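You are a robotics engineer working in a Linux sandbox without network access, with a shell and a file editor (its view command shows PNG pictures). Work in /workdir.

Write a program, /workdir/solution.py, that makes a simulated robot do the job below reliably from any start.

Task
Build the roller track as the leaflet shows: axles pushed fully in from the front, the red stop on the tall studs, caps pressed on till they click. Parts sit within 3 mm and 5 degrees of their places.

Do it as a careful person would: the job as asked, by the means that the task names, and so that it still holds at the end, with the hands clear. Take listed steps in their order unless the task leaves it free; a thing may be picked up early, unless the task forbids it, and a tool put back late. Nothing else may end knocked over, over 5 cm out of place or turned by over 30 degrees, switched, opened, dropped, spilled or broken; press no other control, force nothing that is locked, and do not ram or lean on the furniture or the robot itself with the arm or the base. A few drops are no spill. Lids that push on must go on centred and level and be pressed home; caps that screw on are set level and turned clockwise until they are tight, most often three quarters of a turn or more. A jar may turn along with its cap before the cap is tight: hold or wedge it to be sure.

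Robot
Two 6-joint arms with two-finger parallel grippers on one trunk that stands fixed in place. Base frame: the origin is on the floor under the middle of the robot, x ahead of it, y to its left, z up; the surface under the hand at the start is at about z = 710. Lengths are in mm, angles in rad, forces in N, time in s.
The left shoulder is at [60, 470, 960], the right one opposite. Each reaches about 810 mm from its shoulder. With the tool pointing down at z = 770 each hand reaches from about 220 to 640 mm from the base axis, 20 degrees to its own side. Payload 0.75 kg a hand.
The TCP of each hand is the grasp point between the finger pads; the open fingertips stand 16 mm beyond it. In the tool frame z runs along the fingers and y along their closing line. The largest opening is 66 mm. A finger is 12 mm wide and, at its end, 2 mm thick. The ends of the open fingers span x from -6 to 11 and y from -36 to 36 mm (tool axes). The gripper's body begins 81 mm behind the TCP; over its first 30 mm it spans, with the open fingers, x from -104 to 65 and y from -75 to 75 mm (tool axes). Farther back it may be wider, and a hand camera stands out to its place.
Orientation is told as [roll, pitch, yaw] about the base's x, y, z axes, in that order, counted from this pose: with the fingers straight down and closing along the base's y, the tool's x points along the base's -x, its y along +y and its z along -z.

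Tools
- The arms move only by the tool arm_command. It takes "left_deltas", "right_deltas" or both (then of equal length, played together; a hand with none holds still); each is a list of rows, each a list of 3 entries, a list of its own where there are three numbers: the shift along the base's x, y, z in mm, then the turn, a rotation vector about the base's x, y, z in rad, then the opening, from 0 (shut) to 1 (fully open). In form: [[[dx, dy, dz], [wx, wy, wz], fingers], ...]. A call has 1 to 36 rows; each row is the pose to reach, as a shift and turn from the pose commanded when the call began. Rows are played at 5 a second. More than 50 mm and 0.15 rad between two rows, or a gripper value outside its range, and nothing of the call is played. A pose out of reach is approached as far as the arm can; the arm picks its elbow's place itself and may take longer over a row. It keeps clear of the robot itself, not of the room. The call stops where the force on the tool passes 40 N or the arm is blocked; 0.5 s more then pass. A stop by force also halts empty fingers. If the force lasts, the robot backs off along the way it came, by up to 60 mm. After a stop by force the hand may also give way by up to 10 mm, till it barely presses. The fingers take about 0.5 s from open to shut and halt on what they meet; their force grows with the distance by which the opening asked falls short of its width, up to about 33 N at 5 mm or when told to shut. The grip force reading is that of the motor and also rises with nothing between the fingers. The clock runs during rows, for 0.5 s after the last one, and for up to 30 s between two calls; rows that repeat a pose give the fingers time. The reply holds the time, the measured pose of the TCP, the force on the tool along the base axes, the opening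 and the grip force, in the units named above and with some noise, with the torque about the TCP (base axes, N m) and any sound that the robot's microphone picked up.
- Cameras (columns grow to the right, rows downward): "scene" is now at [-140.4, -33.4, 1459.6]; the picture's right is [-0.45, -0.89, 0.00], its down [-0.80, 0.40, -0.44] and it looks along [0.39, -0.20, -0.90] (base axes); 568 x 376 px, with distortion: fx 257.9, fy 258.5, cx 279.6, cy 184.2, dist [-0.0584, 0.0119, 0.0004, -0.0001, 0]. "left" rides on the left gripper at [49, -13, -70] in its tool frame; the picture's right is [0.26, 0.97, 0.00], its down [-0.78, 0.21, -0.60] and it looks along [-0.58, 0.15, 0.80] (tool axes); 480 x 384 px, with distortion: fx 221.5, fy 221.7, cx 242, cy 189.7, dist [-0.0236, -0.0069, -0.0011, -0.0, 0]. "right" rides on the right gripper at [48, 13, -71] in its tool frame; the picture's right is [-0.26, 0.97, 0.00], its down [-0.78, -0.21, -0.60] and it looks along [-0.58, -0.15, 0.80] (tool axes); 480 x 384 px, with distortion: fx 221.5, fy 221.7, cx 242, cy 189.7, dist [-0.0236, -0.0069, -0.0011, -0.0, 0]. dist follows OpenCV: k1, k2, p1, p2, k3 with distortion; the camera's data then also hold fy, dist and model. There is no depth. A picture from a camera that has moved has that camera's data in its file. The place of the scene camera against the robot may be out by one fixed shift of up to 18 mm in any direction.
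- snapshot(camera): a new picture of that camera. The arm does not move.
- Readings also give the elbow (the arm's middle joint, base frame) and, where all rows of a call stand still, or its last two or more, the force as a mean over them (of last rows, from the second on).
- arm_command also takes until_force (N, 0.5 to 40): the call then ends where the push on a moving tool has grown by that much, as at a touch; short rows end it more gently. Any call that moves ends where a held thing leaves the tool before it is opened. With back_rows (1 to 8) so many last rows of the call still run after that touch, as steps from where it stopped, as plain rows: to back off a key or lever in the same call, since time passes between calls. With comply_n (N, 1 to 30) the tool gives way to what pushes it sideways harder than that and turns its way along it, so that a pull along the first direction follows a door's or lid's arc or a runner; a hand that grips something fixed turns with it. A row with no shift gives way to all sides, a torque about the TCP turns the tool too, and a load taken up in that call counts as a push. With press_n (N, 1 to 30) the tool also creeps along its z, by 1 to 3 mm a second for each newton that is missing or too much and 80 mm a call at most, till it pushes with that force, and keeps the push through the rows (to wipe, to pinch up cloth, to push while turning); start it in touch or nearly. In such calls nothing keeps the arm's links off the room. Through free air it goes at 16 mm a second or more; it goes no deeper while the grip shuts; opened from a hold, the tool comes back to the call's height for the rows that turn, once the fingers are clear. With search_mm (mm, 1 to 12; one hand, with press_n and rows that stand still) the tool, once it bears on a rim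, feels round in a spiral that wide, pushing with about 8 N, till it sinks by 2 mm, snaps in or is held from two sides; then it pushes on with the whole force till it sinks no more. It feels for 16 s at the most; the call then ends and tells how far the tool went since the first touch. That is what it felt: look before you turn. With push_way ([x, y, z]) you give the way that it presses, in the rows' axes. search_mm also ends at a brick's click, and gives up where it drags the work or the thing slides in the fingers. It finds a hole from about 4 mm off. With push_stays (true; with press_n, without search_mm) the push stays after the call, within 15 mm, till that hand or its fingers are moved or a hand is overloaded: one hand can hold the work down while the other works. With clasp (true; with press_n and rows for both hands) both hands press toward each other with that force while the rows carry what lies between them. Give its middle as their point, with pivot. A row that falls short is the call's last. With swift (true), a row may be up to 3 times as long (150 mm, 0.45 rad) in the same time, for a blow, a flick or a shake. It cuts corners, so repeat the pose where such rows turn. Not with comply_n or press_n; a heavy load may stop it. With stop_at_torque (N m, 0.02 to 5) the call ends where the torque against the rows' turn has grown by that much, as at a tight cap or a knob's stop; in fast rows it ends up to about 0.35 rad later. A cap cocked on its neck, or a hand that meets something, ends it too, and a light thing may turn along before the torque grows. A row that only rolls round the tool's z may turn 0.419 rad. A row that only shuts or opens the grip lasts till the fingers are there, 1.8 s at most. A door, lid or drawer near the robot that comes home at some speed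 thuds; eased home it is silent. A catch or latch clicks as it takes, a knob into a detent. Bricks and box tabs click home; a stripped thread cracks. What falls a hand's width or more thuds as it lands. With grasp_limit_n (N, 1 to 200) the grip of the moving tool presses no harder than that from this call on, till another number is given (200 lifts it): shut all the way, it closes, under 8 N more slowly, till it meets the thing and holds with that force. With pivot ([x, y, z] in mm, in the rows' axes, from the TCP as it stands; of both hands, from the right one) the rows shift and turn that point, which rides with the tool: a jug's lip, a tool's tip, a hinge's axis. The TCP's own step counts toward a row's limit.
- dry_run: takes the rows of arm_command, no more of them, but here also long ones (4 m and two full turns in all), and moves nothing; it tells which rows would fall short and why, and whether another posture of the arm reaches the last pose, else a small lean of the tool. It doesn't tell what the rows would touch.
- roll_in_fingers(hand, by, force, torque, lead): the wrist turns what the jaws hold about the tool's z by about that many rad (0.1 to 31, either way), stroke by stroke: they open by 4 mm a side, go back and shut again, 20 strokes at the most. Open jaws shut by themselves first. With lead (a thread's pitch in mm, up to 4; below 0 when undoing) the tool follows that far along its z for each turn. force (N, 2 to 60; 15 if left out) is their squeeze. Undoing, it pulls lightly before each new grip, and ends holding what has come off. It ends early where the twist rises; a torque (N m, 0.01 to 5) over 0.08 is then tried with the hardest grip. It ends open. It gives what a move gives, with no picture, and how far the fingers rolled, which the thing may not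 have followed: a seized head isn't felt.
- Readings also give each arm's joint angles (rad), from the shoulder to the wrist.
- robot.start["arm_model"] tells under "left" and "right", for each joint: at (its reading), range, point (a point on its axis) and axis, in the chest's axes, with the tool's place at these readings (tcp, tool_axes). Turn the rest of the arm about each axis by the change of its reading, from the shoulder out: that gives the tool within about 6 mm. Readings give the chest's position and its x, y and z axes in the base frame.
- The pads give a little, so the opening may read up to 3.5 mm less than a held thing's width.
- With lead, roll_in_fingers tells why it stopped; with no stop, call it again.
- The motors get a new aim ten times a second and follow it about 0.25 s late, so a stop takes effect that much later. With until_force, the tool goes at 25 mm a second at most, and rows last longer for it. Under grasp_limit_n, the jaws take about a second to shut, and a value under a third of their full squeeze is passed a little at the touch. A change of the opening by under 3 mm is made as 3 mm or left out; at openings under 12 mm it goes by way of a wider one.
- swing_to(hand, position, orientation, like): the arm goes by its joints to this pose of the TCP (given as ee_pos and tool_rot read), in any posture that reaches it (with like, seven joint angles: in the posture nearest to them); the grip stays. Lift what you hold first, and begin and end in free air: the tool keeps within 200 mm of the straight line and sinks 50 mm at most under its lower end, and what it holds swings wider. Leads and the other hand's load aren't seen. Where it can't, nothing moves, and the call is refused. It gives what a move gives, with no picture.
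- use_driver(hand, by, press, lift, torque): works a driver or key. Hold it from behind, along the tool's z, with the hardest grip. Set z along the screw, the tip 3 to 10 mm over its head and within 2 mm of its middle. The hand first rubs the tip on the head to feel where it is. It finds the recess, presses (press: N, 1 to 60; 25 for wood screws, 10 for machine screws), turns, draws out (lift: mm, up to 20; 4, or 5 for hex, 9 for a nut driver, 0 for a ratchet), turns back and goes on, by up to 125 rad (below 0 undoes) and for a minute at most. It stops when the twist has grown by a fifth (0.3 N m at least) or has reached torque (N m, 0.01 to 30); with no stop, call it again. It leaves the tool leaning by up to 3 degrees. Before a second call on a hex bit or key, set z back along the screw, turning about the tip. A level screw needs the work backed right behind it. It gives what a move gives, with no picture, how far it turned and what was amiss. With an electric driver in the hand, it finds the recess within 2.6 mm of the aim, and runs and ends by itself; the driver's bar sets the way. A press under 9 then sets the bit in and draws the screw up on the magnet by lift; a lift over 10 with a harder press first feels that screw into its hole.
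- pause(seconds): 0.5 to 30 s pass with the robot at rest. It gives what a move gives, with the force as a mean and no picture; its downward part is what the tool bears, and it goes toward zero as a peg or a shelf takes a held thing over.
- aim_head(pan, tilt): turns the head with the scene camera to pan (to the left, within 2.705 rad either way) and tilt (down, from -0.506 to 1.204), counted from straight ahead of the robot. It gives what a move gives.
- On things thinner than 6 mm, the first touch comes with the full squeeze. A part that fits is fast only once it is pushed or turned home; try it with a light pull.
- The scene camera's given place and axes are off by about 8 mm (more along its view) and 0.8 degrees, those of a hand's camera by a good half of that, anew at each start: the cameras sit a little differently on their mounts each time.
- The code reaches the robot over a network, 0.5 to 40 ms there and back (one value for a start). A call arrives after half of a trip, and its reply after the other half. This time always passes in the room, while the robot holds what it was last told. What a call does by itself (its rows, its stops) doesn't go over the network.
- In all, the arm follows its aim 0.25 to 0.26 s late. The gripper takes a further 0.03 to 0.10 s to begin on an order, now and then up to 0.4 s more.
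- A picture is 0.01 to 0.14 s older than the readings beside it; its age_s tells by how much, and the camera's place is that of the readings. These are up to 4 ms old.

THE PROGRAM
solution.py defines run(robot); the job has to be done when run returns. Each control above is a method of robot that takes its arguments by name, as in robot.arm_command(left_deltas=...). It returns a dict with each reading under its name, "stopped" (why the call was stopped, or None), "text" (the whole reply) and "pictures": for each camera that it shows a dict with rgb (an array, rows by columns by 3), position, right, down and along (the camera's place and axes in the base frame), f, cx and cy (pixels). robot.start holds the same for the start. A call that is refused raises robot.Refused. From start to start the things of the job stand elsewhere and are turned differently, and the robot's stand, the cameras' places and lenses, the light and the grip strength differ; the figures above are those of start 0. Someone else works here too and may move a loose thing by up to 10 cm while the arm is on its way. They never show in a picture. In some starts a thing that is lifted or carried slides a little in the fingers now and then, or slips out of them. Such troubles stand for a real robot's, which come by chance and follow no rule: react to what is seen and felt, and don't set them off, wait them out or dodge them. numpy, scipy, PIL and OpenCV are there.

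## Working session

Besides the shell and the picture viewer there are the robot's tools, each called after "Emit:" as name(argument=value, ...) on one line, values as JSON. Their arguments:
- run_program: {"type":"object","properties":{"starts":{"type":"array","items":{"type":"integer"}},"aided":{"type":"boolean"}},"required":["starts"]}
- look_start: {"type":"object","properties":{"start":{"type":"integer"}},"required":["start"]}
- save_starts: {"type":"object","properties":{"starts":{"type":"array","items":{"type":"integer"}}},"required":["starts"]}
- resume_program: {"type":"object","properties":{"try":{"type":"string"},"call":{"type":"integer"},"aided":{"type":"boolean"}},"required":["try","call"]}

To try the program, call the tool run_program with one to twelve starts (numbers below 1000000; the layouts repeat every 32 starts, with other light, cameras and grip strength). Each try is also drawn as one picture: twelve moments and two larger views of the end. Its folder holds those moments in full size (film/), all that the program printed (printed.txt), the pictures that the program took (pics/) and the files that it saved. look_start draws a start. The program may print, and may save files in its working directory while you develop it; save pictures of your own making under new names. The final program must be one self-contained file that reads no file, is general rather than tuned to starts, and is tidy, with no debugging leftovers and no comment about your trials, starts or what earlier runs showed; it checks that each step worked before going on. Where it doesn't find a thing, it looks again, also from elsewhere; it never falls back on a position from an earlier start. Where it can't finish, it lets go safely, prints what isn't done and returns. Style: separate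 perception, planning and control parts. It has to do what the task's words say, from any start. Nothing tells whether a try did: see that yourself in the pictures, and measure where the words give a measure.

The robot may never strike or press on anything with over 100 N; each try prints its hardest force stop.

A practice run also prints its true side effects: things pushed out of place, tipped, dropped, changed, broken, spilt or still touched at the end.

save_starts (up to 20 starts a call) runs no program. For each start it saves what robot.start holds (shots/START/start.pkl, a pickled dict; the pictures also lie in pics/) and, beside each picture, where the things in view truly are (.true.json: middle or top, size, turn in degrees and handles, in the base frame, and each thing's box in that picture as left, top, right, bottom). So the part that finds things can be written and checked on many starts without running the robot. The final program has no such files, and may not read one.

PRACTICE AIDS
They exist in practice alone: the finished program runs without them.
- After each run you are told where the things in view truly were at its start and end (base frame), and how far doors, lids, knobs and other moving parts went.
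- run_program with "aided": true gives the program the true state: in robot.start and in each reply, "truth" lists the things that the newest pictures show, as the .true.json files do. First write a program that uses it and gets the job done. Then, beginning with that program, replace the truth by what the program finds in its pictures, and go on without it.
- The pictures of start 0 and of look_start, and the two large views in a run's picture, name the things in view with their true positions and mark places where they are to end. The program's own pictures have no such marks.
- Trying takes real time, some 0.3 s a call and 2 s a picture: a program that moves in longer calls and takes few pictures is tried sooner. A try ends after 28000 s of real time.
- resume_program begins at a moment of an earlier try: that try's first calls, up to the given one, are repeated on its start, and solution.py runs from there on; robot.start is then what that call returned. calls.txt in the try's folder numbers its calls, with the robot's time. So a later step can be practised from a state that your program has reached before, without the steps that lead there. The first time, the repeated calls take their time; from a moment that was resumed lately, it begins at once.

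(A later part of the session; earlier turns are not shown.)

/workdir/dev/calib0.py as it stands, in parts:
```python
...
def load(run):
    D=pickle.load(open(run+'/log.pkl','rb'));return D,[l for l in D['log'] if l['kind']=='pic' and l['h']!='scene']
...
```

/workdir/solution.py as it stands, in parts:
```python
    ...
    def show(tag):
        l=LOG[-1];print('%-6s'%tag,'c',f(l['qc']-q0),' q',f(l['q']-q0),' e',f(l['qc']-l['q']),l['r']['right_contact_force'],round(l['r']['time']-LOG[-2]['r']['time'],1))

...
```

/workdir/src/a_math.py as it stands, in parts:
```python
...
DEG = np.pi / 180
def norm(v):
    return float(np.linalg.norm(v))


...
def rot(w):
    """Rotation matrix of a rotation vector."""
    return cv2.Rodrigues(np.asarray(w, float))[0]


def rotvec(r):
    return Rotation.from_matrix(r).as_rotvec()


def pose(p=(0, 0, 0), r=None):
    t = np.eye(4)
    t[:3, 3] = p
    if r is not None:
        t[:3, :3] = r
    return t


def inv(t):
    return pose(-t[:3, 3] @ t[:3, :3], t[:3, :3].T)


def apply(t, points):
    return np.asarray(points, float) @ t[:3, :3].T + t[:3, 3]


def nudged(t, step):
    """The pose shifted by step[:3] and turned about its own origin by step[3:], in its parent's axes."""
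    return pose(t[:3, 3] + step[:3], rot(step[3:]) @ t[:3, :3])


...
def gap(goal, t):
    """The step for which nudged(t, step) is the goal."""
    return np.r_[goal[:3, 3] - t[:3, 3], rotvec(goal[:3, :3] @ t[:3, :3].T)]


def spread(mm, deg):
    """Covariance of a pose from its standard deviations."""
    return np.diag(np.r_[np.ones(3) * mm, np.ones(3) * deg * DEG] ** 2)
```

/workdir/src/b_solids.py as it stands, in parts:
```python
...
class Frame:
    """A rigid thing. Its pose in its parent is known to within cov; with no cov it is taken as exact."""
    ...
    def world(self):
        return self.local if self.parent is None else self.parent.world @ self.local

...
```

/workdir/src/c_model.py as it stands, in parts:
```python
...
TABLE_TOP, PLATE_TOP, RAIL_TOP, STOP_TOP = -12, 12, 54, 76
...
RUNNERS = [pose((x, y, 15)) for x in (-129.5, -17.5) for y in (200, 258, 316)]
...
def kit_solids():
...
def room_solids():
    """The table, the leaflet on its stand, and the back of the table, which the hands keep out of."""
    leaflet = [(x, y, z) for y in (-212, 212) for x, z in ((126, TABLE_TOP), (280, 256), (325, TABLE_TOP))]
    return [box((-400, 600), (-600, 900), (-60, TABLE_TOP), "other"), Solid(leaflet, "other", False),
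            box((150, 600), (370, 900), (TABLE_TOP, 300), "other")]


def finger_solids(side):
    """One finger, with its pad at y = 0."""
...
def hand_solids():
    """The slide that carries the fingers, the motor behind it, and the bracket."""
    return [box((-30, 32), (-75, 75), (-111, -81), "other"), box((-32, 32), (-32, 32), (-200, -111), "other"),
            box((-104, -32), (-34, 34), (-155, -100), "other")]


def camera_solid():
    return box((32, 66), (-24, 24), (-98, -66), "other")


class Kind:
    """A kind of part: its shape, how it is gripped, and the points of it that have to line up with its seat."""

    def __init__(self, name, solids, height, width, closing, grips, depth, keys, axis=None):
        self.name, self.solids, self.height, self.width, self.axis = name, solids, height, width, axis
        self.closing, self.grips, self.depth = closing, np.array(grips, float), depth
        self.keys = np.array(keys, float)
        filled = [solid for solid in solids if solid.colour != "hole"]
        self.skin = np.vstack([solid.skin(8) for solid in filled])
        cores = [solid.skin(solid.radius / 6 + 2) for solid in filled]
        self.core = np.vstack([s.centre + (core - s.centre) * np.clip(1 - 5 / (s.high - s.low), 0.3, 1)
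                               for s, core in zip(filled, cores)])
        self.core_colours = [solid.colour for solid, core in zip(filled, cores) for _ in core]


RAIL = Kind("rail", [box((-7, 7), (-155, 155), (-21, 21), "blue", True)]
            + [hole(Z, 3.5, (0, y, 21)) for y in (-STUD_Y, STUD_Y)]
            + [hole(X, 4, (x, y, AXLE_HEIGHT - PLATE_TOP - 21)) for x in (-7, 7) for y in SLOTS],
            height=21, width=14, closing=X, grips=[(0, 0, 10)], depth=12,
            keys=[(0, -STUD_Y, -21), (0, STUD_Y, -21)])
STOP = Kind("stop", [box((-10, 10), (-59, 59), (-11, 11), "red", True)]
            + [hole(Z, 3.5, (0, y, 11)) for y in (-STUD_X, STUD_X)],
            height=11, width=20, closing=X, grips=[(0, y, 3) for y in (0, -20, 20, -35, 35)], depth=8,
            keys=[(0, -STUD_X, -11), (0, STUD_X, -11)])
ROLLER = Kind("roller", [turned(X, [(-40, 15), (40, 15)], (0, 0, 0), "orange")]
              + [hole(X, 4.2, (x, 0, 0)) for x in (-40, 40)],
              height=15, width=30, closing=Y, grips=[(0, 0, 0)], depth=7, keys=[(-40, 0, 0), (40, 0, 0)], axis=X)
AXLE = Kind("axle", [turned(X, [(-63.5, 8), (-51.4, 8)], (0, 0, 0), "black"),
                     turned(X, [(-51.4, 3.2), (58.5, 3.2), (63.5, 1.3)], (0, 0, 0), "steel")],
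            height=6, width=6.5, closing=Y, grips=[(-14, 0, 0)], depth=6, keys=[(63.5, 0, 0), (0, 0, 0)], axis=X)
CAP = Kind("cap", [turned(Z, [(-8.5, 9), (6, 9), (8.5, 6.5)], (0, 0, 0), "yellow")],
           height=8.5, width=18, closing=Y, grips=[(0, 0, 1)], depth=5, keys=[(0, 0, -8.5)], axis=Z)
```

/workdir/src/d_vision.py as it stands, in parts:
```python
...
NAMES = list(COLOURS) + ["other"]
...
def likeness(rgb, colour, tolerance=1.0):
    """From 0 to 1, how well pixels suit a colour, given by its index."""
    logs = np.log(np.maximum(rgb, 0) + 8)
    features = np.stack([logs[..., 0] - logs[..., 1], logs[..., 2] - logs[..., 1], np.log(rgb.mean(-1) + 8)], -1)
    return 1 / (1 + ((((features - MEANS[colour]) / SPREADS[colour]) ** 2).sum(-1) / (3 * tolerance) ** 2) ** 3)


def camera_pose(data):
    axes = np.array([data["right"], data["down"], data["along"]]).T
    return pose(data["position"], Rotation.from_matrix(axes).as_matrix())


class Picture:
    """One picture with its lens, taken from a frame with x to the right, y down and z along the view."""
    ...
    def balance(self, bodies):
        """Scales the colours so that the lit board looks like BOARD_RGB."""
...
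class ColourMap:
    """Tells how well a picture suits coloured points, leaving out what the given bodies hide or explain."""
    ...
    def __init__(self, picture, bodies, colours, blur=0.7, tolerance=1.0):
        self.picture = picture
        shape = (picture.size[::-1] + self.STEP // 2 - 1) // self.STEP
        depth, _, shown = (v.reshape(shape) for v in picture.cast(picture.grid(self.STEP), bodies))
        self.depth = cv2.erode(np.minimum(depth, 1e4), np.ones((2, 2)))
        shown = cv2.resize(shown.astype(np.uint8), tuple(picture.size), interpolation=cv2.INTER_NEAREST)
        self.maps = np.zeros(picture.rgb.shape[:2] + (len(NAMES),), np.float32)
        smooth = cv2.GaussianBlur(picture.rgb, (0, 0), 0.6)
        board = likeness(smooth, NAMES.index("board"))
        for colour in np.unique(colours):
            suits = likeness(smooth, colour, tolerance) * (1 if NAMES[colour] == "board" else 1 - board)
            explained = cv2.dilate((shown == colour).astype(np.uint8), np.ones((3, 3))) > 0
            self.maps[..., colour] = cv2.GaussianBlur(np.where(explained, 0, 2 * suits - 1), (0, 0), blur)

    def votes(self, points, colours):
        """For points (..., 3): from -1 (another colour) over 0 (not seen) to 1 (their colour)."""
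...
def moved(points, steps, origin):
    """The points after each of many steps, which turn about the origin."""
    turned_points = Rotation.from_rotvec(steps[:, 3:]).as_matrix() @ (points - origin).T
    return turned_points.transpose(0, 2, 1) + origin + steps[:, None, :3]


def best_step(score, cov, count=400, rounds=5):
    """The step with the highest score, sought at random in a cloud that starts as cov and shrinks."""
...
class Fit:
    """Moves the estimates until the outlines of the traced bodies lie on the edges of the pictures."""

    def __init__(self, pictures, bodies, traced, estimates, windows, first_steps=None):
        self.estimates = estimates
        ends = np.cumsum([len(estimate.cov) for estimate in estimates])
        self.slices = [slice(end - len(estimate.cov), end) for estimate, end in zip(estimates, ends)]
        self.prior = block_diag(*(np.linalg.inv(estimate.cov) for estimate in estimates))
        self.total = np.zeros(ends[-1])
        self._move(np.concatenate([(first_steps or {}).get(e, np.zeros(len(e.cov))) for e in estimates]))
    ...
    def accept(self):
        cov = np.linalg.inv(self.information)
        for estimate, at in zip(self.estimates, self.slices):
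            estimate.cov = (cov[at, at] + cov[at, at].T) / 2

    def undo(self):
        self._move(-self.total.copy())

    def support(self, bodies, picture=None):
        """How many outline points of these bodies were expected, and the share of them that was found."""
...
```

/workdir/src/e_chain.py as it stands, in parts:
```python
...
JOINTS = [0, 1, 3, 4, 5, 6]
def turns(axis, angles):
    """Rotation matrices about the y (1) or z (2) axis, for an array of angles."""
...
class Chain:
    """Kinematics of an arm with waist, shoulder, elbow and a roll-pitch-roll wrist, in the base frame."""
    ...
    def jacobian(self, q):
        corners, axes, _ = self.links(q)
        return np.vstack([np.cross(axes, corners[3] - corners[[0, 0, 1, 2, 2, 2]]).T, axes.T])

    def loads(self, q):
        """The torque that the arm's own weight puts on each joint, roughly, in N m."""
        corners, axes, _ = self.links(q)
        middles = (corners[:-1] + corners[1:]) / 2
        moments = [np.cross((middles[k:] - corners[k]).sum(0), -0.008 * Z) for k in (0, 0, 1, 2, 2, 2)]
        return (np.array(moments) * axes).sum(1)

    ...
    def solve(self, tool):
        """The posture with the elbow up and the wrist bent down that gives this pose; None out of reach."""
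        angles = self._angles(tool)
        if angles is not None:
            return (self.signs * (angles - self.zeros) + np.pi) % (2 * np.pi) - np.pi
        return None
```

```bash
cd /workdir; cat > src/f_hand.py <<'E'
from e_chain import *


class Hand(Frame):
    """Where a hand truly is in the kit's frame: what its joints read, put right by errors that pictures pin down.

    The errors are the pose of the arm's stand, the joints' zeros, their sag under load, the seat of the gripper,
    and a rest that wanders as the arm moves.
    """

    STAND, ZEROS, SAG, SEAT, WANDER = slice(0, 6), slice(6, 12), slice(12, 18), slice(18, 21), slice(21, 27)
    WANDERING = spread(0.6, 0.2)

    def __init__(self, side, start):
        joints = np.diag(np.r_[12, 8, 15, 35, 35, 40, 0.1, 0.5, 1.5, 4, 4, 0.1] ** 2 * 1e-6)
        cov = block_diag(spread((20, 20, 12), (0.3, 0.3, 1.2)), joints, np.diag([0.5, 0.5, 4]), self.WANDERING)
        super().__init__(np.eye(4), cov, solids=hand_solids() + [camera_solid()])
        self.side, self.chain = side, Chain(start["arm_model"][side], np.array(start["chest position"]))
        self.base, self.errors, self.q, self.gain = np.eye(4), np.zeros(len(cov)), None, np.ones(3)
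        self.fingers = [Frame(np.eye(4), None, self, finger_solids(sign)) for sign in (-1, 1)]
        self.read(start)
        self.lens = start["pictures"][side]
        self.camera = Frame(inv(self.local) @ camera_pose(self.lens), spread(5, 0.4), self)

    @property
    def bodies(self):
        return [self] + self.fingers

    @property
    def stand(self):
        """The base frame as this arm has it, in the kit's frame."""
        return nudged(np.eye(4), self.errors[self.STAND]) @ self.base

    def read(self, reply):
        q = np.array(reply[self.side + "_joint angles"])[JOINTS]
        if self.q is not None:
            kept = np.ones(len(self.cov))
            kept[self.WANDER] = share = np.exp(-np.abs(q - self.q).sum() / 0.6)
            self.errors, self.cov = self.errors * kept, self.cov * np.outer(kept, kept)
            self.cov[self.WANDER, self.WANDER] += (1 - share ** 2) * self.WANDERING
        self.set(q, reply[self.side + "_grip_width"])

    def set(self, q, opening):
        self.q, self.opening, self.local = q, opening, self.place(q)
        for finger, sign in zip(self.fingers, (-1, 1)):
            finger.local = pose(sign * opening / 2 * Y)

    def true_angles(self, q):
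        return q + self.errors[self.ZEROS] + self.errors[self.SAG] * self.chain.loads(q)

    def place(self, q):
        """The tool's pose where the joints read q."""
        tool = self.stand @ self.chain.pose(self.true_angles(q)) @ pose(self.errors[self.SEAT])
        return nudged(tool, self.errors[self.WANDER])

    def posture(self, tool):
        """What the joints read with the tool at this pose; None out of reach."""
        tool = inv(self.stand) @ nudged(tool, -self.errors[self.WANDER]) @ pose(-self.errors[self.SEAT])
        q = self.chain.solve(tool)
        return None if q is None else 2 * q - self.true_angles(q)

    def freedom(self):
        stand = np.eye(6)
        stand[:3, 3:] = np.cross(self.local[:3, 3], np.eye(3))
        joints = np.kron(np.eye(2), self.stand[:3, :3]) @ self.chain.jacobian(self.true_angles(self.q))
        seat = np.vstack([self.local[:3, :3], np.zeros((3, 3))])
        return self, np.hstack([stand, joints, joints * self.chain.loads(self.q), seat, np.eye(6)])

    def nudge(self, step):
        self.errors = self.errors + step
        self.local = self.place(self.q)
E
cat > src/g_scene.py <<'E'
from f_hand import *

TABLE_HEIGHT = 710
SIDES = ("left", "right")


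class Trouble(Exception):
    """A step that can't be done."""


class Part(Frame):
    """A part of the kit. Its parent is the hand that holds it; seat is its pose once it is built in."""

    def __init__(self, kind, local):
        super().__init__(local, spread((4, 4, 1), (1, 1, 3)), None, kind.solids)
        self.kind, self.seat = kind, None


def level_poses(places, yaws):
    """A level pose for each of the places at each of the yaws."""
    poses = np.tile(np.eye(4), (len(places), len(yaws), 1, 1))
    poses[:, :, :3, :3], poses[:, :, :3, 3] = turns(2, np.array(yaws)), np.array(places)[:, None]
    return poses.reshape(-1, 4, 4)


def marks(kind, t):
    """The points inside a part at this pose, and their colours."""
    return apply(t, kind.core), np.array([NAMES.index(colour) for colour in kind.core_colours])


def kit_marks(placed):
    """Coloured points on the board, on the base plate and on the parts placed as (kind, pose)."""
    grid = np.array([(x, y, 0) for x in np.linspace(-195, 110, 9) for y in np.linspace(-340, 340, 19)])
    plate = np.array([(x, y, PLATE_TOP) for x in (-54, -40, 0, 54) for y in np.linspace(-152, 152, 12)])
    groups = [(plate, np.full(len(plate), NAMES.index("plate")))]
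    groups += [(p[::len(p) // 24 + 1], c[::len(p) // 24 + 1]) for p, c in (marks(*entry) for entry in placed)]
    grid = grid[cKDTree(np.vstack([p for p, _ in groups])[:, :2]).query(grid[:, :2])[0] > 22]
    groups.append((grid, np.full(len(grid), NAMES.index("board"))))
    return np.vstack([p for p, _ in groups]), np.concatenate([c for _, c in groups])


def best_pose(maps, points, colours, poses, cov):
    """Of the poses, the one where the points suit the maps best, bettered by a step within cov; and its score."""
    def score(clouds):
        return sum(colour_map.votes(clouds, colours).mean(-1) for colour_map in maps)

    chunks = np.array_split(poses, len(poses) * len(points) // 200000 + 1)
    scores = np.concatenate([score(points @ t[:, :3, :3].transpose(0, 2, 1) + t[:, None, :3, 3]) for t in chunks])
    t = poses[scores.argmax()]
    step, best = best_step(lambda steps: score(moved(apply(t, points), steps, t[:3, 3])), cov)
    return nudged(t, step), best


class Scene:
    """What is known of the kit, its parts and the hands, kept up to date by pictures."""

    def __init__(self, robot):
        self.robot, self.parts = robot, []
        self.kit, self.room = (Frame(np.eye(4), solids=solids) for solids in (kit_solids(), room_solids()))
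        self.hands = [Hand(side, robot.start) for side in SIDES]
        self.fit, self.pictures = None, []

    @property
    def bodies(self):
        return [self.kit, self.room] + self.parts + [body for hand in self.hands for body in hand.bodies]

    def shoot(self, hand):
        return Picture(self.robot.snapshot(camera=hand.side)["pictures"][hand.side], hand.camera, hand.gain)

    def mount_camera(self, hand):
        """Finds how the hand's camera sits from the outline of its open fingers."""
        fit = Fit([self.shoot(hand)], hand.fingers, hand.fingers, [hand.camera], (25, 12, 6, 3, 2))
        if fit.support(hand.fingers)[1] < 0.5:
            fit.undo()
            return False
        return True

    def overview(self):
        """Seeks the kit in a picture from the head; if it is there, notes where it and its big parts are."""
        data = self.robot.snapshot(camera="scene")["pictures"]["scene"]
        eye = Frame(camera_pose(data), spread((20, 20, 15), (0.8, 0.8, 2)))
        picture = Picture(data, eye)
        points, colours = kit_marks([(ROLLER, runner) for runner in RUNNERS])
        places = [(x, y, TABLE_HEIGHT - TABLE_TOP) for x in range(300, 700, 16) for y in range(-500, 500, 16)]
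        poses = level_poses(places, np.arange(-42, 43, 6) * DEG)
        kit, _ = best_pose([ColourMap(picture, [], colours, 1.5, 1.8)], points, colours, poses,
                           spread((10, 10, 10), (0.5, 0.5, 3)))
        eye.local, self.parts = inv(kit) @ eye.local, []
        picture.balance([self.kit])
        for kind, count in ((ROLLER, 6), (RAIL, 2), (STOP, 1)):
            for _ in range(count):
                self.add(kind, [picture])
        fit = Fit([picture], self.bodies[:2] + self.parts, [self.kit] + self.parts, [eye] + self.parts, (5, 3, 2))
        self.fit = fit
        if fit.support([self.kit])[1] < 0.3 or len(self.parts) < 5:
            return False
        kit = camera_pose(data) @ inv(eye.local)
        kit = pose(np.r_[kit[:2, 3], TABLE_HEIGHT - TABLE_TOP], rot(rotvec(kit[:3, :3]) * Z))
        for hand in self.hands:
            hand.base = inv(kit)
            hand.set(hand.q, hand.opening)
        return True

    def seek(self, kind, pictures, others):
        """The pose and score of the best match for a part that lies where none of the other bodies does."""
        points, colours = marks(kind, np.eye(4))
        maps, places = [ColourMap(picture, others, colours) for picture in pictures], [np.zeros((0, 3))]
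        for colour_map in maps:
            pixels = np.argwhere(colour_map.maps[..., colours[0]] > 0.2)[:, ::-1]
            eye, rays = colour_map.picture.eye, colour_map.picture.rays(pixels)
            rays = rays[rays[:, 2] < -0.1]
            places.append(eye + rays * (kind.height - eye[2]) / rays[:, 2:])
        places = np.vstack(places)
        places = places[(np.abs(places[:, :2] - (-70, 0)) < (230, 450)).all(1)]
        if not len(places):
            return None, 0
        places = places[np.unique(places[:, :2] // (kind.width / 3 + 1), axis=0, return_index=True)[1]]
        yaws = [0] if kind is CAP else np.arange(-90, 270 if kind is AXLE else 90, 6) * DEG
        poses = level_poses(places[::len(places) // 400 + 1], yaws) @ pose(-kind.solids[0].centre * (1, 1, 0))
        return best_pose(maps, points, colours, poses, spread((6, 6, 1), (0.5, 0.5, 3)))

    def add(self, kind, pictures):
        t, score = self.seek(kind, pictures, self.bodies[:2] + self.parts)
        print(kind.name, None if t is None else gap(t, np.eye(4)).round(2), round(score, 2))
        if score > 0.15:
            self.parts.append(Part(kind, t))

    def register(self, hand):
        """Finds a hand's pose, however roughly it is known, from the colours in its picture."""
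        picture = self.shoot(hand)
        points, colours = kit_marks([(part.kind, part.world) for part in self.parts])
        colour_map, derivative = ColourMap(picture, hand.fingers, colours, 3, 1.8), hand.freedom()[1]
        cov, origin = derivative @ hand.cov @ derivative.T, hand.local[:3, 3]
        step, _ = best_step(lambda steps: colour_map.votes(moved(points, -steps, origin), colours).mean(-1),
                            cov, 1500, 7)
        step = hand.cov @ derivative.T @ np.linalg.solve(cov, step)
        hand.nudge(step)
        picture.balance(self.bodies)
        hand.nudge(-step)
        self.fit = Fit([picture], self.bodies, [self.kit] + self.parts, [hand] + self.parts, (9, 6, 4, 3, 2),
                       {hand: step})
        if self.fit.support([self.kit] + self.parts)[1] < 0.45:
            self.fit.undo()
            return False
        self.fit.accept()
        hand.gain = picture.gain
        return True

    def look(self, hands, windows=(5, 3, 2)):
        """Takes a picture from each of these hands and fits all that they show."""
        self.pictures = [self.shoot(hand) for hand in hands]
        traced = [self.kit] + self.parts + [finger for hand in self.hands for finger in hand.fingers]
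        self.fit = Fit(self.pictures, self.bodies, traced, self.hands + self.parts, windows)
        self.fit.accept()
E
cat > dev/viz.py <<'E'
from d_vision import *
def draw(edges,k=2,rot=True,text=''):
    im=np.clip(edges.picture.rgb,0,255)[:,:,::-1];im=(255*(im/255.)**0.75).astype('u1');im=cv2.resize(im,None,fx=k,fy=k,interpolation=cv2.INTER_CUBIC)
    res=edges.residual
    px=edges.found+edges.normal*res[:,None]
    for p,q,r in zip(px,edges.quality,res):
        c=(0,0,255) if q==0 else (0,255,0) if abs(r)<0.5 else (0,255,255) if abs(r)<1 else (255,0,255)
        x,y=((p+.5)*k-.5).round().astype(int)
        if 0<=y<im.shape[0] and 0<=x<im.shape[1]: im[y:y+(2 if k>1.4 else 1),x:x+(2 if k>1.4 else 1)]=c
    if rot and im.shape[1]==int(round(480*k)): im=im[::-1,::-1].copy()
    cv2.putText(im,text,(3,14),0,0.5,(0,255,255),1)
    return im
def montage(ims,cols,path):
    H=max(i.shape[0] for i in ims);W=max(i.shape[1] for i in ims)
    ims=[np.pad(i,((0,H-i.shape[0]),(0,W-i.shape[1]),(0,0))) for i in ims]
    while len(ims)%cols: ims.append(np.zeros_like(ims[0]))
    cv2.imwrite(path,np.vstack([np.hstack(ims[i:i+cols]) for i in range(0,len(ims),cols)]))
E
mkdir -p dev/old; mv dev/a_math.py dev/b_solids.py dev/c_fit.py dev/ba.py dev/calib0.py dev/cols.py dev/kit0.py dev/old/; rm -rf dev/__pycache__
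cat > tmp/t_over.py <<'E'
import sys,pickle,time,json;sys.path[:0]=['/workdir/src','/workdir/dev']
from g_scene import *
import viz
np.set_printoptions(precision=1,suppress=True,linewidth=200)
class Fake:
    def __init__(s,n): s.start=pickle.load(open(f'/workdir/shots/{n}/start.pkl','rb'))
    def snapshot(s,camera): return s.start
ims=[]
for n in map(int,sys.argv[1:]):
    r=Fake(n);t=time.time();S=Scene(r);t1=time.time()
    m=[]
    for h in S.hands:
        c0=h.camera.local.copy();ok=S.mount_camera(h);m.append((ok,gap(h.camera.local,c0)*[1,1,1,57,57,57]))
    t2=time.time();ok=S.overview()
    print(n,ok,S.fit.support([S.kit]),inv(S.hands[0].base)[:3,3],rotvec(S.hands[0].base[:3,:3])[2]/DEG,len(S.parts),'%.1f %.1f %.1f'%(t1-t,t2-t1,time.time()-t2),m)
    ims.append(viz.draw(S.fit.edges[0],3,text=str(n))[100:750,300:1400])
viz.montage(ims[:4],2,'tmp/m.png')
E
python tmp/t_over.py 0 19 4 21
```

```text
roller [-130.7  197.4   12.     0.     0.     0. ] 0.94
roller [-16.1 257.9  13.8  -0.    0.    0. ] 0.95
roller [-132.3  255.5   14.5    0.     0.     0. ] 0.94
roller [-16.8 197.7  13.2   0.    0.   -0. ] 0.94
roller [-130.1  315.4   11.3    0.     0.     0. ] 0.95
roller [-15.4 315.8  15.7   0.    0.    0. ] 0.95
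rail [-149.7   -5.6   17.8    0.    -0.    -0.1] 0.87
rail [-295.5  150.9   20.7    0.    -0.     0.1] 0.61
stop [107.3  -6.9   8.6   0.   -0.    0.1] 0.77
0 True (386, np.float64(0.9093264248704663)) [ 463.3 -256.   722. ] 1.5553510691765913 9 0.1 0.0 2.6 [(True, array([-4.9, -2.6, -6. , -0.3, -0.3, -0.3])), (True, array([ 1.8,  6.7,  1.6, -0.1, -0.5, -0. ]))]
roller [-128.5  197.9   13.2    0.     0.     0. ] 0.95
roller [-132.2  256.4   13.7   -0.     0.     0. ] 0.95
roller [-17.  314.3  13.6   0.    0.    0. ] 0.83
roller [-16.9 197.2  13.8  -0.    0.    0. ] 0.88
roller [-132.1  314.4   13.6    0.     0.    -0. ] 0.84
roller [-11.7 255.2  13.1  -0.    0.    0. ] 0.8
rail [-204.    78.8   19.6    0.    -0.     0. ] 0.95
rail [-161.9   -6.7   20.     0.    -0.     0. ] 0.75
stop [115.3  -7.6   8.6   0.    0.    0. ] 0.74
19 True (384, np.float64(0.8723958333333334)) [ 534.2 -112.1  722. ] -0.03193307177786419 9 0.1 0.0 2.5 [(True, array([ 3. , -3.1,  4.7,  0.1,  0.1, -0.2])), (True, array([-2.1,  2.2, -2.1, -0.1, -0.5,  0.2]))]
roller [-130.9  256.7   12.8    0.     0.     0. ] 0.97
roller [-12.7 257.1  12.5  -0.    0.    0. ] 0.94
roller [-12.5 197.2  11.3   0.    0.   -0. ] 0.93
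roller [-127.9  315.2   13.9    0.     0.     0. ] 0.98
roller [-130.7  197.5   12.5   -0.     0.     0. ] 0.96
roller [-10.3 316.8  13.4  -0.    0.    0. ] 0.86
rail [-161.6   -7.    20.8    0.    -0.     0. ] 0.93
rail [-112.4   -5.6   21.4   -0.    -0.    -0. ] 0.85
stop [105.7 -21.5   9.4   0.    0.    0.2] 0.72
4 True (458, np.float64(0.8493449781659389)) [ 477. -256.  722.] -0.3690177527568394 9 0.1 0.0 2.6 [(True, array([-2.4,  0.6,  4.8, -0.6, -0.3, -0.2])), (True, array([ 2.3,  2.8, -1.2,  0.3, -0.4, -0.3]))]
roller [-18.9 197.5  13.4   0.    0.    0. ] 0.92
roller [-133.4  197.8   12.5   -0.     0.     0. ] 0.91
roller [-130.2  257.2   12.9    0.     0.     0. ] 0.94
roller [-13.  258.3  13.8   0.    0.    0. ] 0.88
roller [-131.9  316.1   14.5   -0.     0.     0. ] 0.91
roller [-12.5 316.2  12.8  -0.    0.    0. ] 0.77
rail [-208.   211.5   17.4    0.    -0.    -0. ] 0.9
rail [-168.8   -7.    21.7    0.    -0.     0. ] 0.89
stop [116.2 -11.4  10.8  -0.    0.    0.1] 0.71
21 True (328, np.float64(0.8445121951219512)) [ 528.5 -147.3  722. ] -1.298647746535668 9 0.1 0.0 2.5 [(True, array([ 2. , -2.3, -3.5, -0.2, -0.1,  0.1])), (True, array([-1.5,  1.8, -1.1, -0.2, -0. ,  0.4]))]
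```

View /workdir/tmp/m.png

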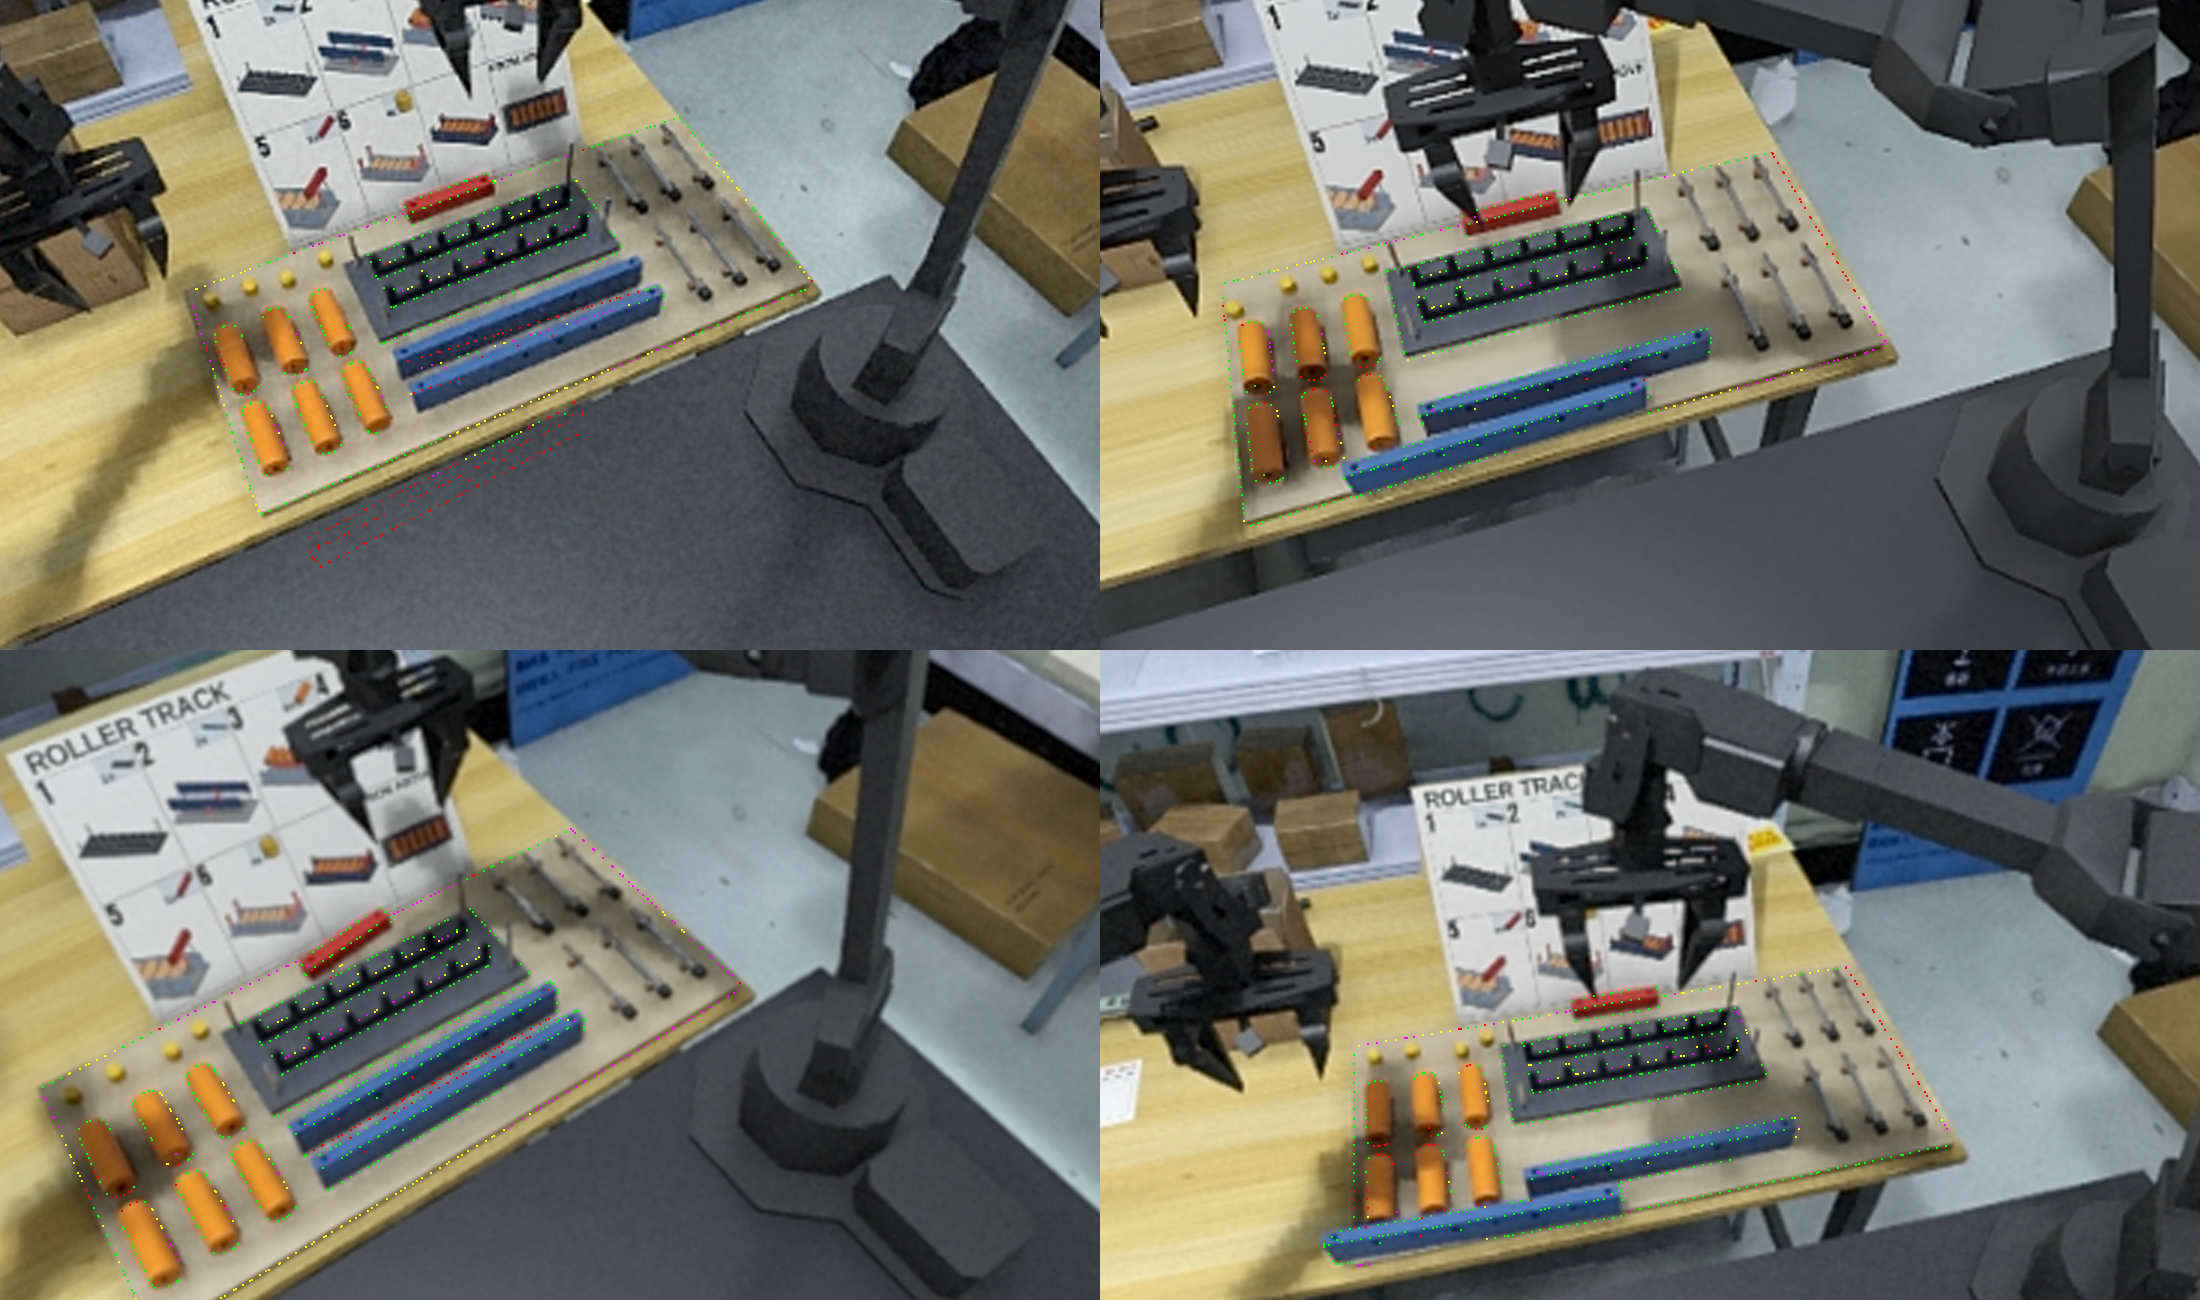

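```bash
cd /workdir; python - <<'E'
import re
s=open('src/g_scene.py').read()
a=s.index("        eye.local, self.parts = inv(kit)");b=s.index("        kit = camera_pose(data) @ inv(eye.local)")
s=s[:a]+'''        eye.local, self.parts = inv(kit) @ eye.local, []
        picture.balance([self.kit])
        self.fit = Fit([picture], [self.kit, self.room], [self.kit], [eye], (5, 3, 2))
        if self.fit.support([self.kit])[1] < 0.3:
            return False
        for kind in (RAIL, STOP, ROLLER):
            while self.missing(kind) and self.find(kind, [picture]):
                pass
        if len(self.parts) < 4:
            return False
'''+s[b:]
a=s.index("    def seek(self");b=s.index("    def register(self")
s=s[:a]+'''    def missing(self, kind):
        return kind.count - sum(part.kind is kind for part in self.parts)

    def seek(self, kind, pictures):
        """The pose and score of the best match for a part that lies where no known body does."""
        points, colours = marks(kind, np.eye(4))
        maps, places = [ColourMap(picture, self.bodies, colours) for picture in pictures], [np.zeros((0, 3))]
        for colour_map in maps:
            pixels = np.argwhere(colour_map.maps[..., colours[0]] > 0.2)[:, ::-1]
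            eye, rays = colour_map.picture.eye, colour_map.picture.rays(pixels)
            rays = rays[rays[:, 2] < -0.1]
            places.append(eye + rays * (kind.height - eye[2]) / rays[:, 2:])
        places = np.vstack(places)
        places = places[(np.abs(places[:, :2] - (-60, 0)) < (190, 400)).all(1)]
        if not len(places):
            return None, 0
        places = places[np.unique(places[:, :2] // (kind.width / 3 + 1), axis=0, return_index=True)[1]]
        yaws = np.arange(-np.pi / 2, np.pi * (1.5 if kind is AXLE else 0.5), kind.width / kind.length)
        poses = level_poses(places[::len(places) // 400 + 1], yaws) @ pose(-kind.solids[0].centre * (1, 1, 0))
        return best_pose(maps, points, colours, poses, spread((4, 4, 0.5), (0.5, 0.5, 2)))

    def find(self, kind, pictures):
        """Adds one more part of this kind, if the pictures show one."""
        t, score = self.seek(kind, pictures)
        if score < 0.15:
            return None
        part = Part(kind, t)
        fit = Fit(pictures, self.bodies + [part], [part], [part], (4, 3, 2))
        expected, share = fit.support([part])
        print(kind.name, gap(part.local, np.eye(4)).round(2), round(score, 2), expected, round(share, 2))
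        if expected < 5 or share < 0.5:
            return None
        part.cov = np.linalg.inv(fit.information) + spread(1, 0.5)
        self.parts.append(part)
        return part

'''+s[b:]
open('src/g_scene.py','w').write(s)
s=open('src/c_model.py').read()
s=s.replace("def __init__(self, name, solids, height, width, closing, grips, depth, keys, axis=None):\n        self.name, self.solids, self.height, self.width, self.axis = name, solids, height, width, axis\n",
"def __init__(self, name, count, solids, height, width, closing, grips, depth, keys, axis=None):\n        self.name, self.count, self.solids, self.axis = name, count, solids, axis\n        self.height, self.width, self.length = height, width, max((s.high - s.low).max() for s in solids)\n")
for k,n in(("rail",2),("stop",1),("roller",6),("axle",6),("cap",4)): s=s.replace('Kind("%s", '%k,'Kind("%s", %d, '%(k,n))
open('src/c_model.py','w').write(s)
s=open('src/d_vision.py').read()
s=s.replace('''        board = likeness(smooth, NAMES.index("board"))
        for colour in np.unique(colours):
            suits = likeness(smooth, colour, tolerance) * (1 if NAMES[colour] == "board" else 1 - board)
''','''        board, plate = (likeness(smooth, NAMES.index(name)) for name in ("board", "plate"))
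        for colour in np.unique(colours):
            rival = {"board": 0, "blue": plate}.get(NAMES[colour], board)
            suits = likeness(smooth, colour, tolerance) * (1 - rival)
''')
open('src/d_vision.py','w').write(s)
E
cat > tmp/t_over.py <<'E'
import sys,pickle,time,json,io,contextlib;sys.path[:0]=['/workdir/src','/workdir/dev']
from g_scene import *
import viz
np.set_printoptions(precision=1,suppress=True,linewidth=200)
class Fake:
    def __init__(s,n): s.start=pickle.load(open(f'/workdir/shots/{n}/start.pkl','rb'))
    def snapshot(s,camera): return s.start
ims=[]
for n in map(int,sys.argv[1:]):
    r=Fake(n);t=time.time();S=Scene(r);t1=time.time()
    m=[]
    for h in S.hands:
        c0=h.camera.local.copy();ok=S.mount_camera(h);m.append(ok)
    t2=time.time();buf=io.StringIO()
    with contextlib.redirect_stdout(buf): ok=S.overview()
    th=json.load(open(f'/workdir/shots/{n}/pics/000_scene.true.json'))['things']
    ax=np.array([t['centre'] for t in th if t['name']=='headed axle']);o=np.array([ax[:,0].min()+114,ax[:,1].max()+215,722])
    err=[min(norm(np.array(t['centre'])-o-p.world[:3,3]) for t in th if p.kind.name in t['name']) for p in S.parts]
    print(n,ok,'%d %.2f'%S.fit.support([S.kit]),inv(S.hands[0].base)[:3,3]-o,'%.1f'%(rotvec(S.hands[0].base[:3,:3])[2]/DEG),len(S.parts),'%.1f'%(time.time()-t2),m,np.array(err))
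    if len(S.parts)<9 or max(err)>8: print(buf.getvalue())
E
python tmp/t_over.py $(seq 0 31)
```

```text
0 True 398 0.90 [-5.2 -1.4  0. ] 1.7 9 2.6 [True, True] [3.6 3.2 2.8 4.2 2.8 3.7 1.  4.7 4.7]
1 True 416 0.72 [ 3.3 -2.9  0. ] 0.7 9 2.5 [True, True] [1.5 1.7 2.6 2.3 2.4 2.2 2.  1.1 2. ]
2 True 486 0.63 [11.3  6.7  0. ] 0.9 9 2.3 [False, True] [2.7 1.3 1.9 2.8 2.1 2.7 1.9 0.9 1.8]
3 True 352 0.79 [ 4.5 16.8  0. ] 0.1 9 2.5 [True, True] [2.8 1.4 2.7 2.1 1.5 1.5 1.6 0.9 1.1]
4 True 468 0.87 [ 8.4 -1.5  0. ] -0.1 9 2.5 [True, True] [4.1 3.6 3.3 1.5 4.7 1.4 6.  3.9 2.7]
5 True 379 0.76 [1.  5.9 0. ] 0.4 7 2.2 [True, True] [1.6 1.8 1.5 1.5 2.7 2.1 1.6]
rail [-111.4   -1.    20.5    0.    -0.     0. ] 0.6 77 0.45
stop [ 94.  -13.5  10.7   0.   -0.    0.1] 0.51 22 0.95
roller [-130.4  257.6   13.9   -0.     0.     0. ] 0.91 21 0.71
roller [-130.2  199.2   14.9    0.     0.     0.1] 0.91 12 0.58
roller [-18.3 316.2  14.3   0.    0.    0. ] 0.89 16 0.94
roller [-130.1  315.6   12.6   -0.     0.     0. ] 0.85 21 0.76
roller [-19.1 257.7  15.1   0.    0.    0. ] 0.76 15 0.73
roller [-17.4 199.   13.9  -0.    0.    0.1] 0.63 20 0.75

6 True 404 0.74 [3.3 2.4 0. ] 0.7 8 2.4 [True, True] [3.  1.8 1.3 2.1 2.8 2.  1.5 1. ]
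rail [-183.7  -30.    21.4    0.    -0.    -0. ] 0.78 79 1.0
rail [-111.6   -1.8   20.9    0.    -0.     0. ] 0.59 70 0.97
roller [-18.  316.7  15.5  -0.    0.    0. ] 0.92 19 0.95
roller [-130.1  256.2   15.2    0.     0.1    0. ] 0.92 20 0.95
roller [-130.6  197.9   16.     0.     0.     0. ] 0.91 15 1.0
roller [-129.8  314.4   14.     0.     0.     0.1] 0.91 22 0.77
roller [-16.9 199.9  13.5   0.    0.    0. ] 0.9 20 1.0
roller [-18.  258.2  15.2   0.    0.    0. ] 0.91 18 1.0

7 True 386 0.80 [10.3 -0.8  0. ] 0.9 9 2.5 [True, True] [2.9 1.8 3.6 1.3 3.7 2.7 1.4 3.1 3.5]
8 True 439 0.87 [-0.9 -3.5  0. ] 1.3 9 2.4 [True, False] [4.4 2.8 4.4 4.3 4.7 5.9 0.9 2.2 2.5]
9 True 386 0.76 [-12.   14.3   0. ] -0.4 9 2.4 [False, True] [ 0.9  0.9 20.   1.1  2.2  0.6  1.8  1.1  1.5]
rail [-159.8   -0.3   21.8   -0.    -0.    -0. ] 0.72 86 0.6
rail [-111.8    0.3   21.8    0.    -0.     0. ] 0.43 69 0.61
stop [103.   19.9  10.2   0.1  -0.    0.1] 0.45 20 0.7
roller [-129.8  258.5   15.6    0.     0.    -0. ] 0.9 14 0.79
roller [-16.8 258.9  13.    0.    0.    0. ] 0.85 19 0.79
roller [-17.3 199.5  14.9   0.    0.1   0. ] 0.87 15 0.93
roller [-128.6  201.5   14.1   -0.     0.     0. ] 0.91 14 0.71
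roller [-17.4 316.8  14.4   0.    0.    0. ] 0.86 14 1.0
roller [-129.5  317.3   14.5    0.     0.     0. ] 0.77 14 1.0

10 True 412 0.71 [0.3 2.1 0. ] 0.6 8 2.4 [True, True] [3.6 2.4 3.3 2.8 3.6 2.5 1.  5.3]
rail [-161.4   -2.8   19.2    0.    -0.     0. ] 0.65 73 0.68
rail [-113.3   -1.8   20.     0.    -0.     0. ] 0.55 81 0.67
roller [-132.   317.1   14.3    0.     0.     0. ] 0.93 17 0.71
roller [-131.6  257.2   14.3    0.    -0.     0. ] 0.95 21 0.71
roller [-132.1  198.2   15.3    0.     0.     0. ] 0.92 16 1.0
roller [-17.1 260.4  14.6   0.    0.    0. ] 0.83 16 0.75
roller [-17.6 200.7  14.9   0.    0.    0. ] 0.92 15 0.8
roller [-16.  321.1  14.1   0.    0.    0. ] 0.8 17 0.88

11 True 435 0.79 [13.6 -9.7  0. ] 1.1 9 2.3 [True, True] [3.4 2.6 3.5 5.1 4.2 4.5 3.7 4.8 2.5]
12 True 339 0.78 [-4.6 -0.7  0. ] 1.2 4 1.8 [True, True] [2.3 3.3 4.6 4.7]
rail [-114.    -0.9   21.6    0.    -0.1    0. ] 0.53 58 0.53
rail [-161.8   -2.6   20.5    0.    -0.     0. ] 0.51 61 0.52
stop [106.5   2.5   9.4   0.   -0.    0. ] 0.5 19 0.95
roller [-132.8  197.3   14.5    0.     0.     0.1] 0.95 19 0.68
roller [-132.8  256.2   14.    -0.     0.     0. ] 0.93 12 0.42

13 True 412 0.86 [7.3 6.3 0. ] 1.4 7 2.0 [True, True] [5.1 4.4 0.6 5.4 3.4 2.4 5. ]
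rail [-162.8   -4.2   19.6    0.    -0.     0. ] 0.73 71 0.49
stop [106.1   4.   10.5   0.   -0.    0. ] 0.64 27 0.85
roller [-132.8  197.    13.5   -0.     0.     0.1] 0.88 19 1.0
roller [-17.8 199.6  14.6  -0.    0.    0.1] 0.91 15 1.0
roller [-134.3  315.3   15.1   -0.     0.     0. ] 0.84 22 0.77
roller [-18.9 318.8  15.3   0.    0.    0. ] 0.91 17 1.0
roller [-16.5 260.1  13.8   0.    0.    0. ] 0.8 19 0.84
roller [-133.8  257.1   14.     0.     0.     0. ] 0.9 24 0.79

14 True 391 0.65 [-5.   2.8  0. ] 0.9 9 2.6 [True, False] [8.8 7.9 2.3 0.8 1.  2.5 1.5 2.4 1.1]
rail [-98.5 -32.5  19.4   0.   -0.    0.1] 0.62 45 0.98
rail [-159.6   -7.9   20.7    0.    -0.     0. ] 0.52 77 0.94
stop [103.9   1.7   9.8   0.    0.    0. ] 0.56 22 1.0
roller [-17.  257.9  14.2   0.    0.    0.1] 0.95 13 0.69
roller [-16.8 315.8  14.    0.    0.   -0. ] 0.95 11 0.73
roller [-130.3  313.9   14.4   -0.     0.     0. ] 0.93 22 1.0
roller [-130.2  198.5   14.9    0.     0.1    0. ] 0.9 20 1.0
roller [-130.5  256.2   14.9    0.     0.     0. ] 0.92 21 0.9
roller [-17.7 199.5  14.1   0.    0.    0. ] 0.9 19 1.0

15 True 445 0.76 [-3.5 -1.1  0. ] 0.4 9 2.8 [True, True] [3.3 3.  2.5 4.6 3.5 4.4 3.1 4.  5.3]
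16 True 402 0.85 [  7.5 -10.6   0. ] 0.7 9 2.2 [True, True] [2.6 2.1 2.9 2.6 3.3 3.4 3.1 2.  3.3]
17 True 434 0.73 [-7.8  8.3  0. ] -0.8 9 2.2 [True, True] [1.6 2.1 3.2 2.  2.4 1.5 1.9 1.4 2.1]
18 True 357 0.91 [6.7 3.  0. ] 1.2 9 2.5 [True, True] [2.8 2.8 2.2 4.5 3.9 4.  2.1 2.8 2.3]
19 False 439 0.76 [-518.  104. -722.] 0.0 1 1.5 [True, True] [2.5]
rail [-180.6   28.1   21.2   -0.    -0.     0.2] 0.91 93 0.19
stop [106.1  -1.4   9.7   0.   -0.   -0. ] 0.69 23 0.91
roller [-129.5  200.8   13.3   -0.     0.     0. ] 0.94 17 0.47

20 True 427 0.69 [ 21.5 -17.7   0. ] 1.2 8 2.3 [True, True] [3.9 2.6 2.5 1.2 4.1 4.2 1.4 4.9]
rail [-168.3  -29.7   20.    -0.    -0.    -0. ] 0.65 91 0.86
rail [-114.    -1.3   19.9    0.    -0.     0. ] 0.48 77 0.77
roller [-17.7 318.3  14.3  -0.    0.    0. ] 0.96 14 0.93
roller [-17.4 259.1  14.6  -0.    0.    0. ] 0.94 17 0.94
roller [-132.5  198.1   14.     0.     0.     0. ] 0.93 26 0.96
roller [-133.2  316.    14.3   -0.     0.     0. ] 0.95 18 0.94
roller [-17.3 200.5  13.8   0.    0.    0. ] 0.92 15 0.93
roller [-133.7  256.7   15.7    0.     0.     0. ] 0.95 24 0.79

21 False 380 0.78 [-518.  155. -722.] 0.0 1 1.5 [True, True] [4.7]
rail [-181.6  175.9   19.5   -0.    -0.     0.1] 0.66 66 0.2
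stop [107.4  -1.6  10.8  -0.   -0.   -0. ] 0.63 23 1.0
roller [-125.   258.1   14.4   -0.     0.     0.1] 0.93 23 0.39

22 True 358 0.85 [ 14.9 -10.7   0. ] 1.1 9 2.3 [True, True] [2.8 3.3 1.6 3.4 3.9 3.  3.1 2.7 2.4]
23 True 454 0.70 [-0.6 22.7  0. ] 0.3 9 2.3 [True, True] [2.3 1.7 2.8 2.  3.7 1.8 2.5 4.1 3.5]
24 True 408 0.86 [-1.5  3.4  0. ] 1.0 9 2.3 [True, True] [3.5 3.2 3.6 4.7 5.5 5.  3.1 2.7 4. ]
25 True 355 0.85 [ 6.6 -1.4  0. ] -0.1 9 2.3 [True, True] [5.8 3.7 7.6 4.7 3.6 1.4 1.5 3.2 2. ]
26 True 372 0.87 [-1.6 -1.2  0. ] 2.5 8 2.3 [True, True] [4.4 4.6 3.5 4.4 4.9 2.2 4.4 1.6]
rail [-160.9   -3.9   19.1    0.    -0.     0. ] 0.64 63 0.75
rail [-113.8   -1.4   20.6   -0.    -0.     0. ] 0.43 78 0.49
stop [106.    2.9   9.2  -0.    0.    0. ] 0.39 20 0.85
roller [-19.3 318.4  13.8   0.    0.    0. ] 0.88 11 0.91
roller [-132.1  197.6   13.1    0.     0.     0. ] 0.89 15 1.0
roller [-133.6  314.6   13.9    0.    -0.     0. ] 0.91 20 0.7
roller [-18.4 259.5  14.1   0.    0.    0. ] 0.91 12 0.92
roller [-132.8  256.    14.    -0.     0.     0. ] 0.89 20 0.8
roller [-18.6 200.2  14.9   0.    0.    0. ] 0.88 13 1.0

27 True 428 0.68 [14.  10.7  0. ] 0.2 9 2.5 [True, True] [2.  1.2 3.2 3.7 3.  2.3 0.6 2.4 1.4]
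28 True 465 0.84 [-0.8 13.8  0. ] 0.7 9 2.3 [True, True] [1.7 1.  2.8 3.2 3.2 2.  0.7 1.8 1.2]
29 True 378 0.88 [ 5.7 -3.   0. ] 0.6 9 2.6 [True, True] [2.9 2.6 3.  5.1 3.6 2.9 1.4 2.7 3.8]
30 False 447 0.79 [-468.  155. -722.] 0.0 3 2.1 [True, True] [2.8 4.4 2.1]
rail [-112.5   -1.6   18.8    0.    -0.     0. ] 0.66 58 0.86
rail [-161.8   -3.8   19.6    0.    -0.     0. ] 0.68 74 0.82
stop [105.    0.2  10.3  -0.   -0.   -0. ] 0.69 28 1.0
roller [-132.4  257.    14.     0.     0.     0. ] 0.98 24 0.46

31 True 389 0.87 [10.6  4.1  0. ] 1.3 9 2.6 [False, True] [3.9 2.5 3.5 2.6 3.4 4.4 5.5 3.8 1.2]
```

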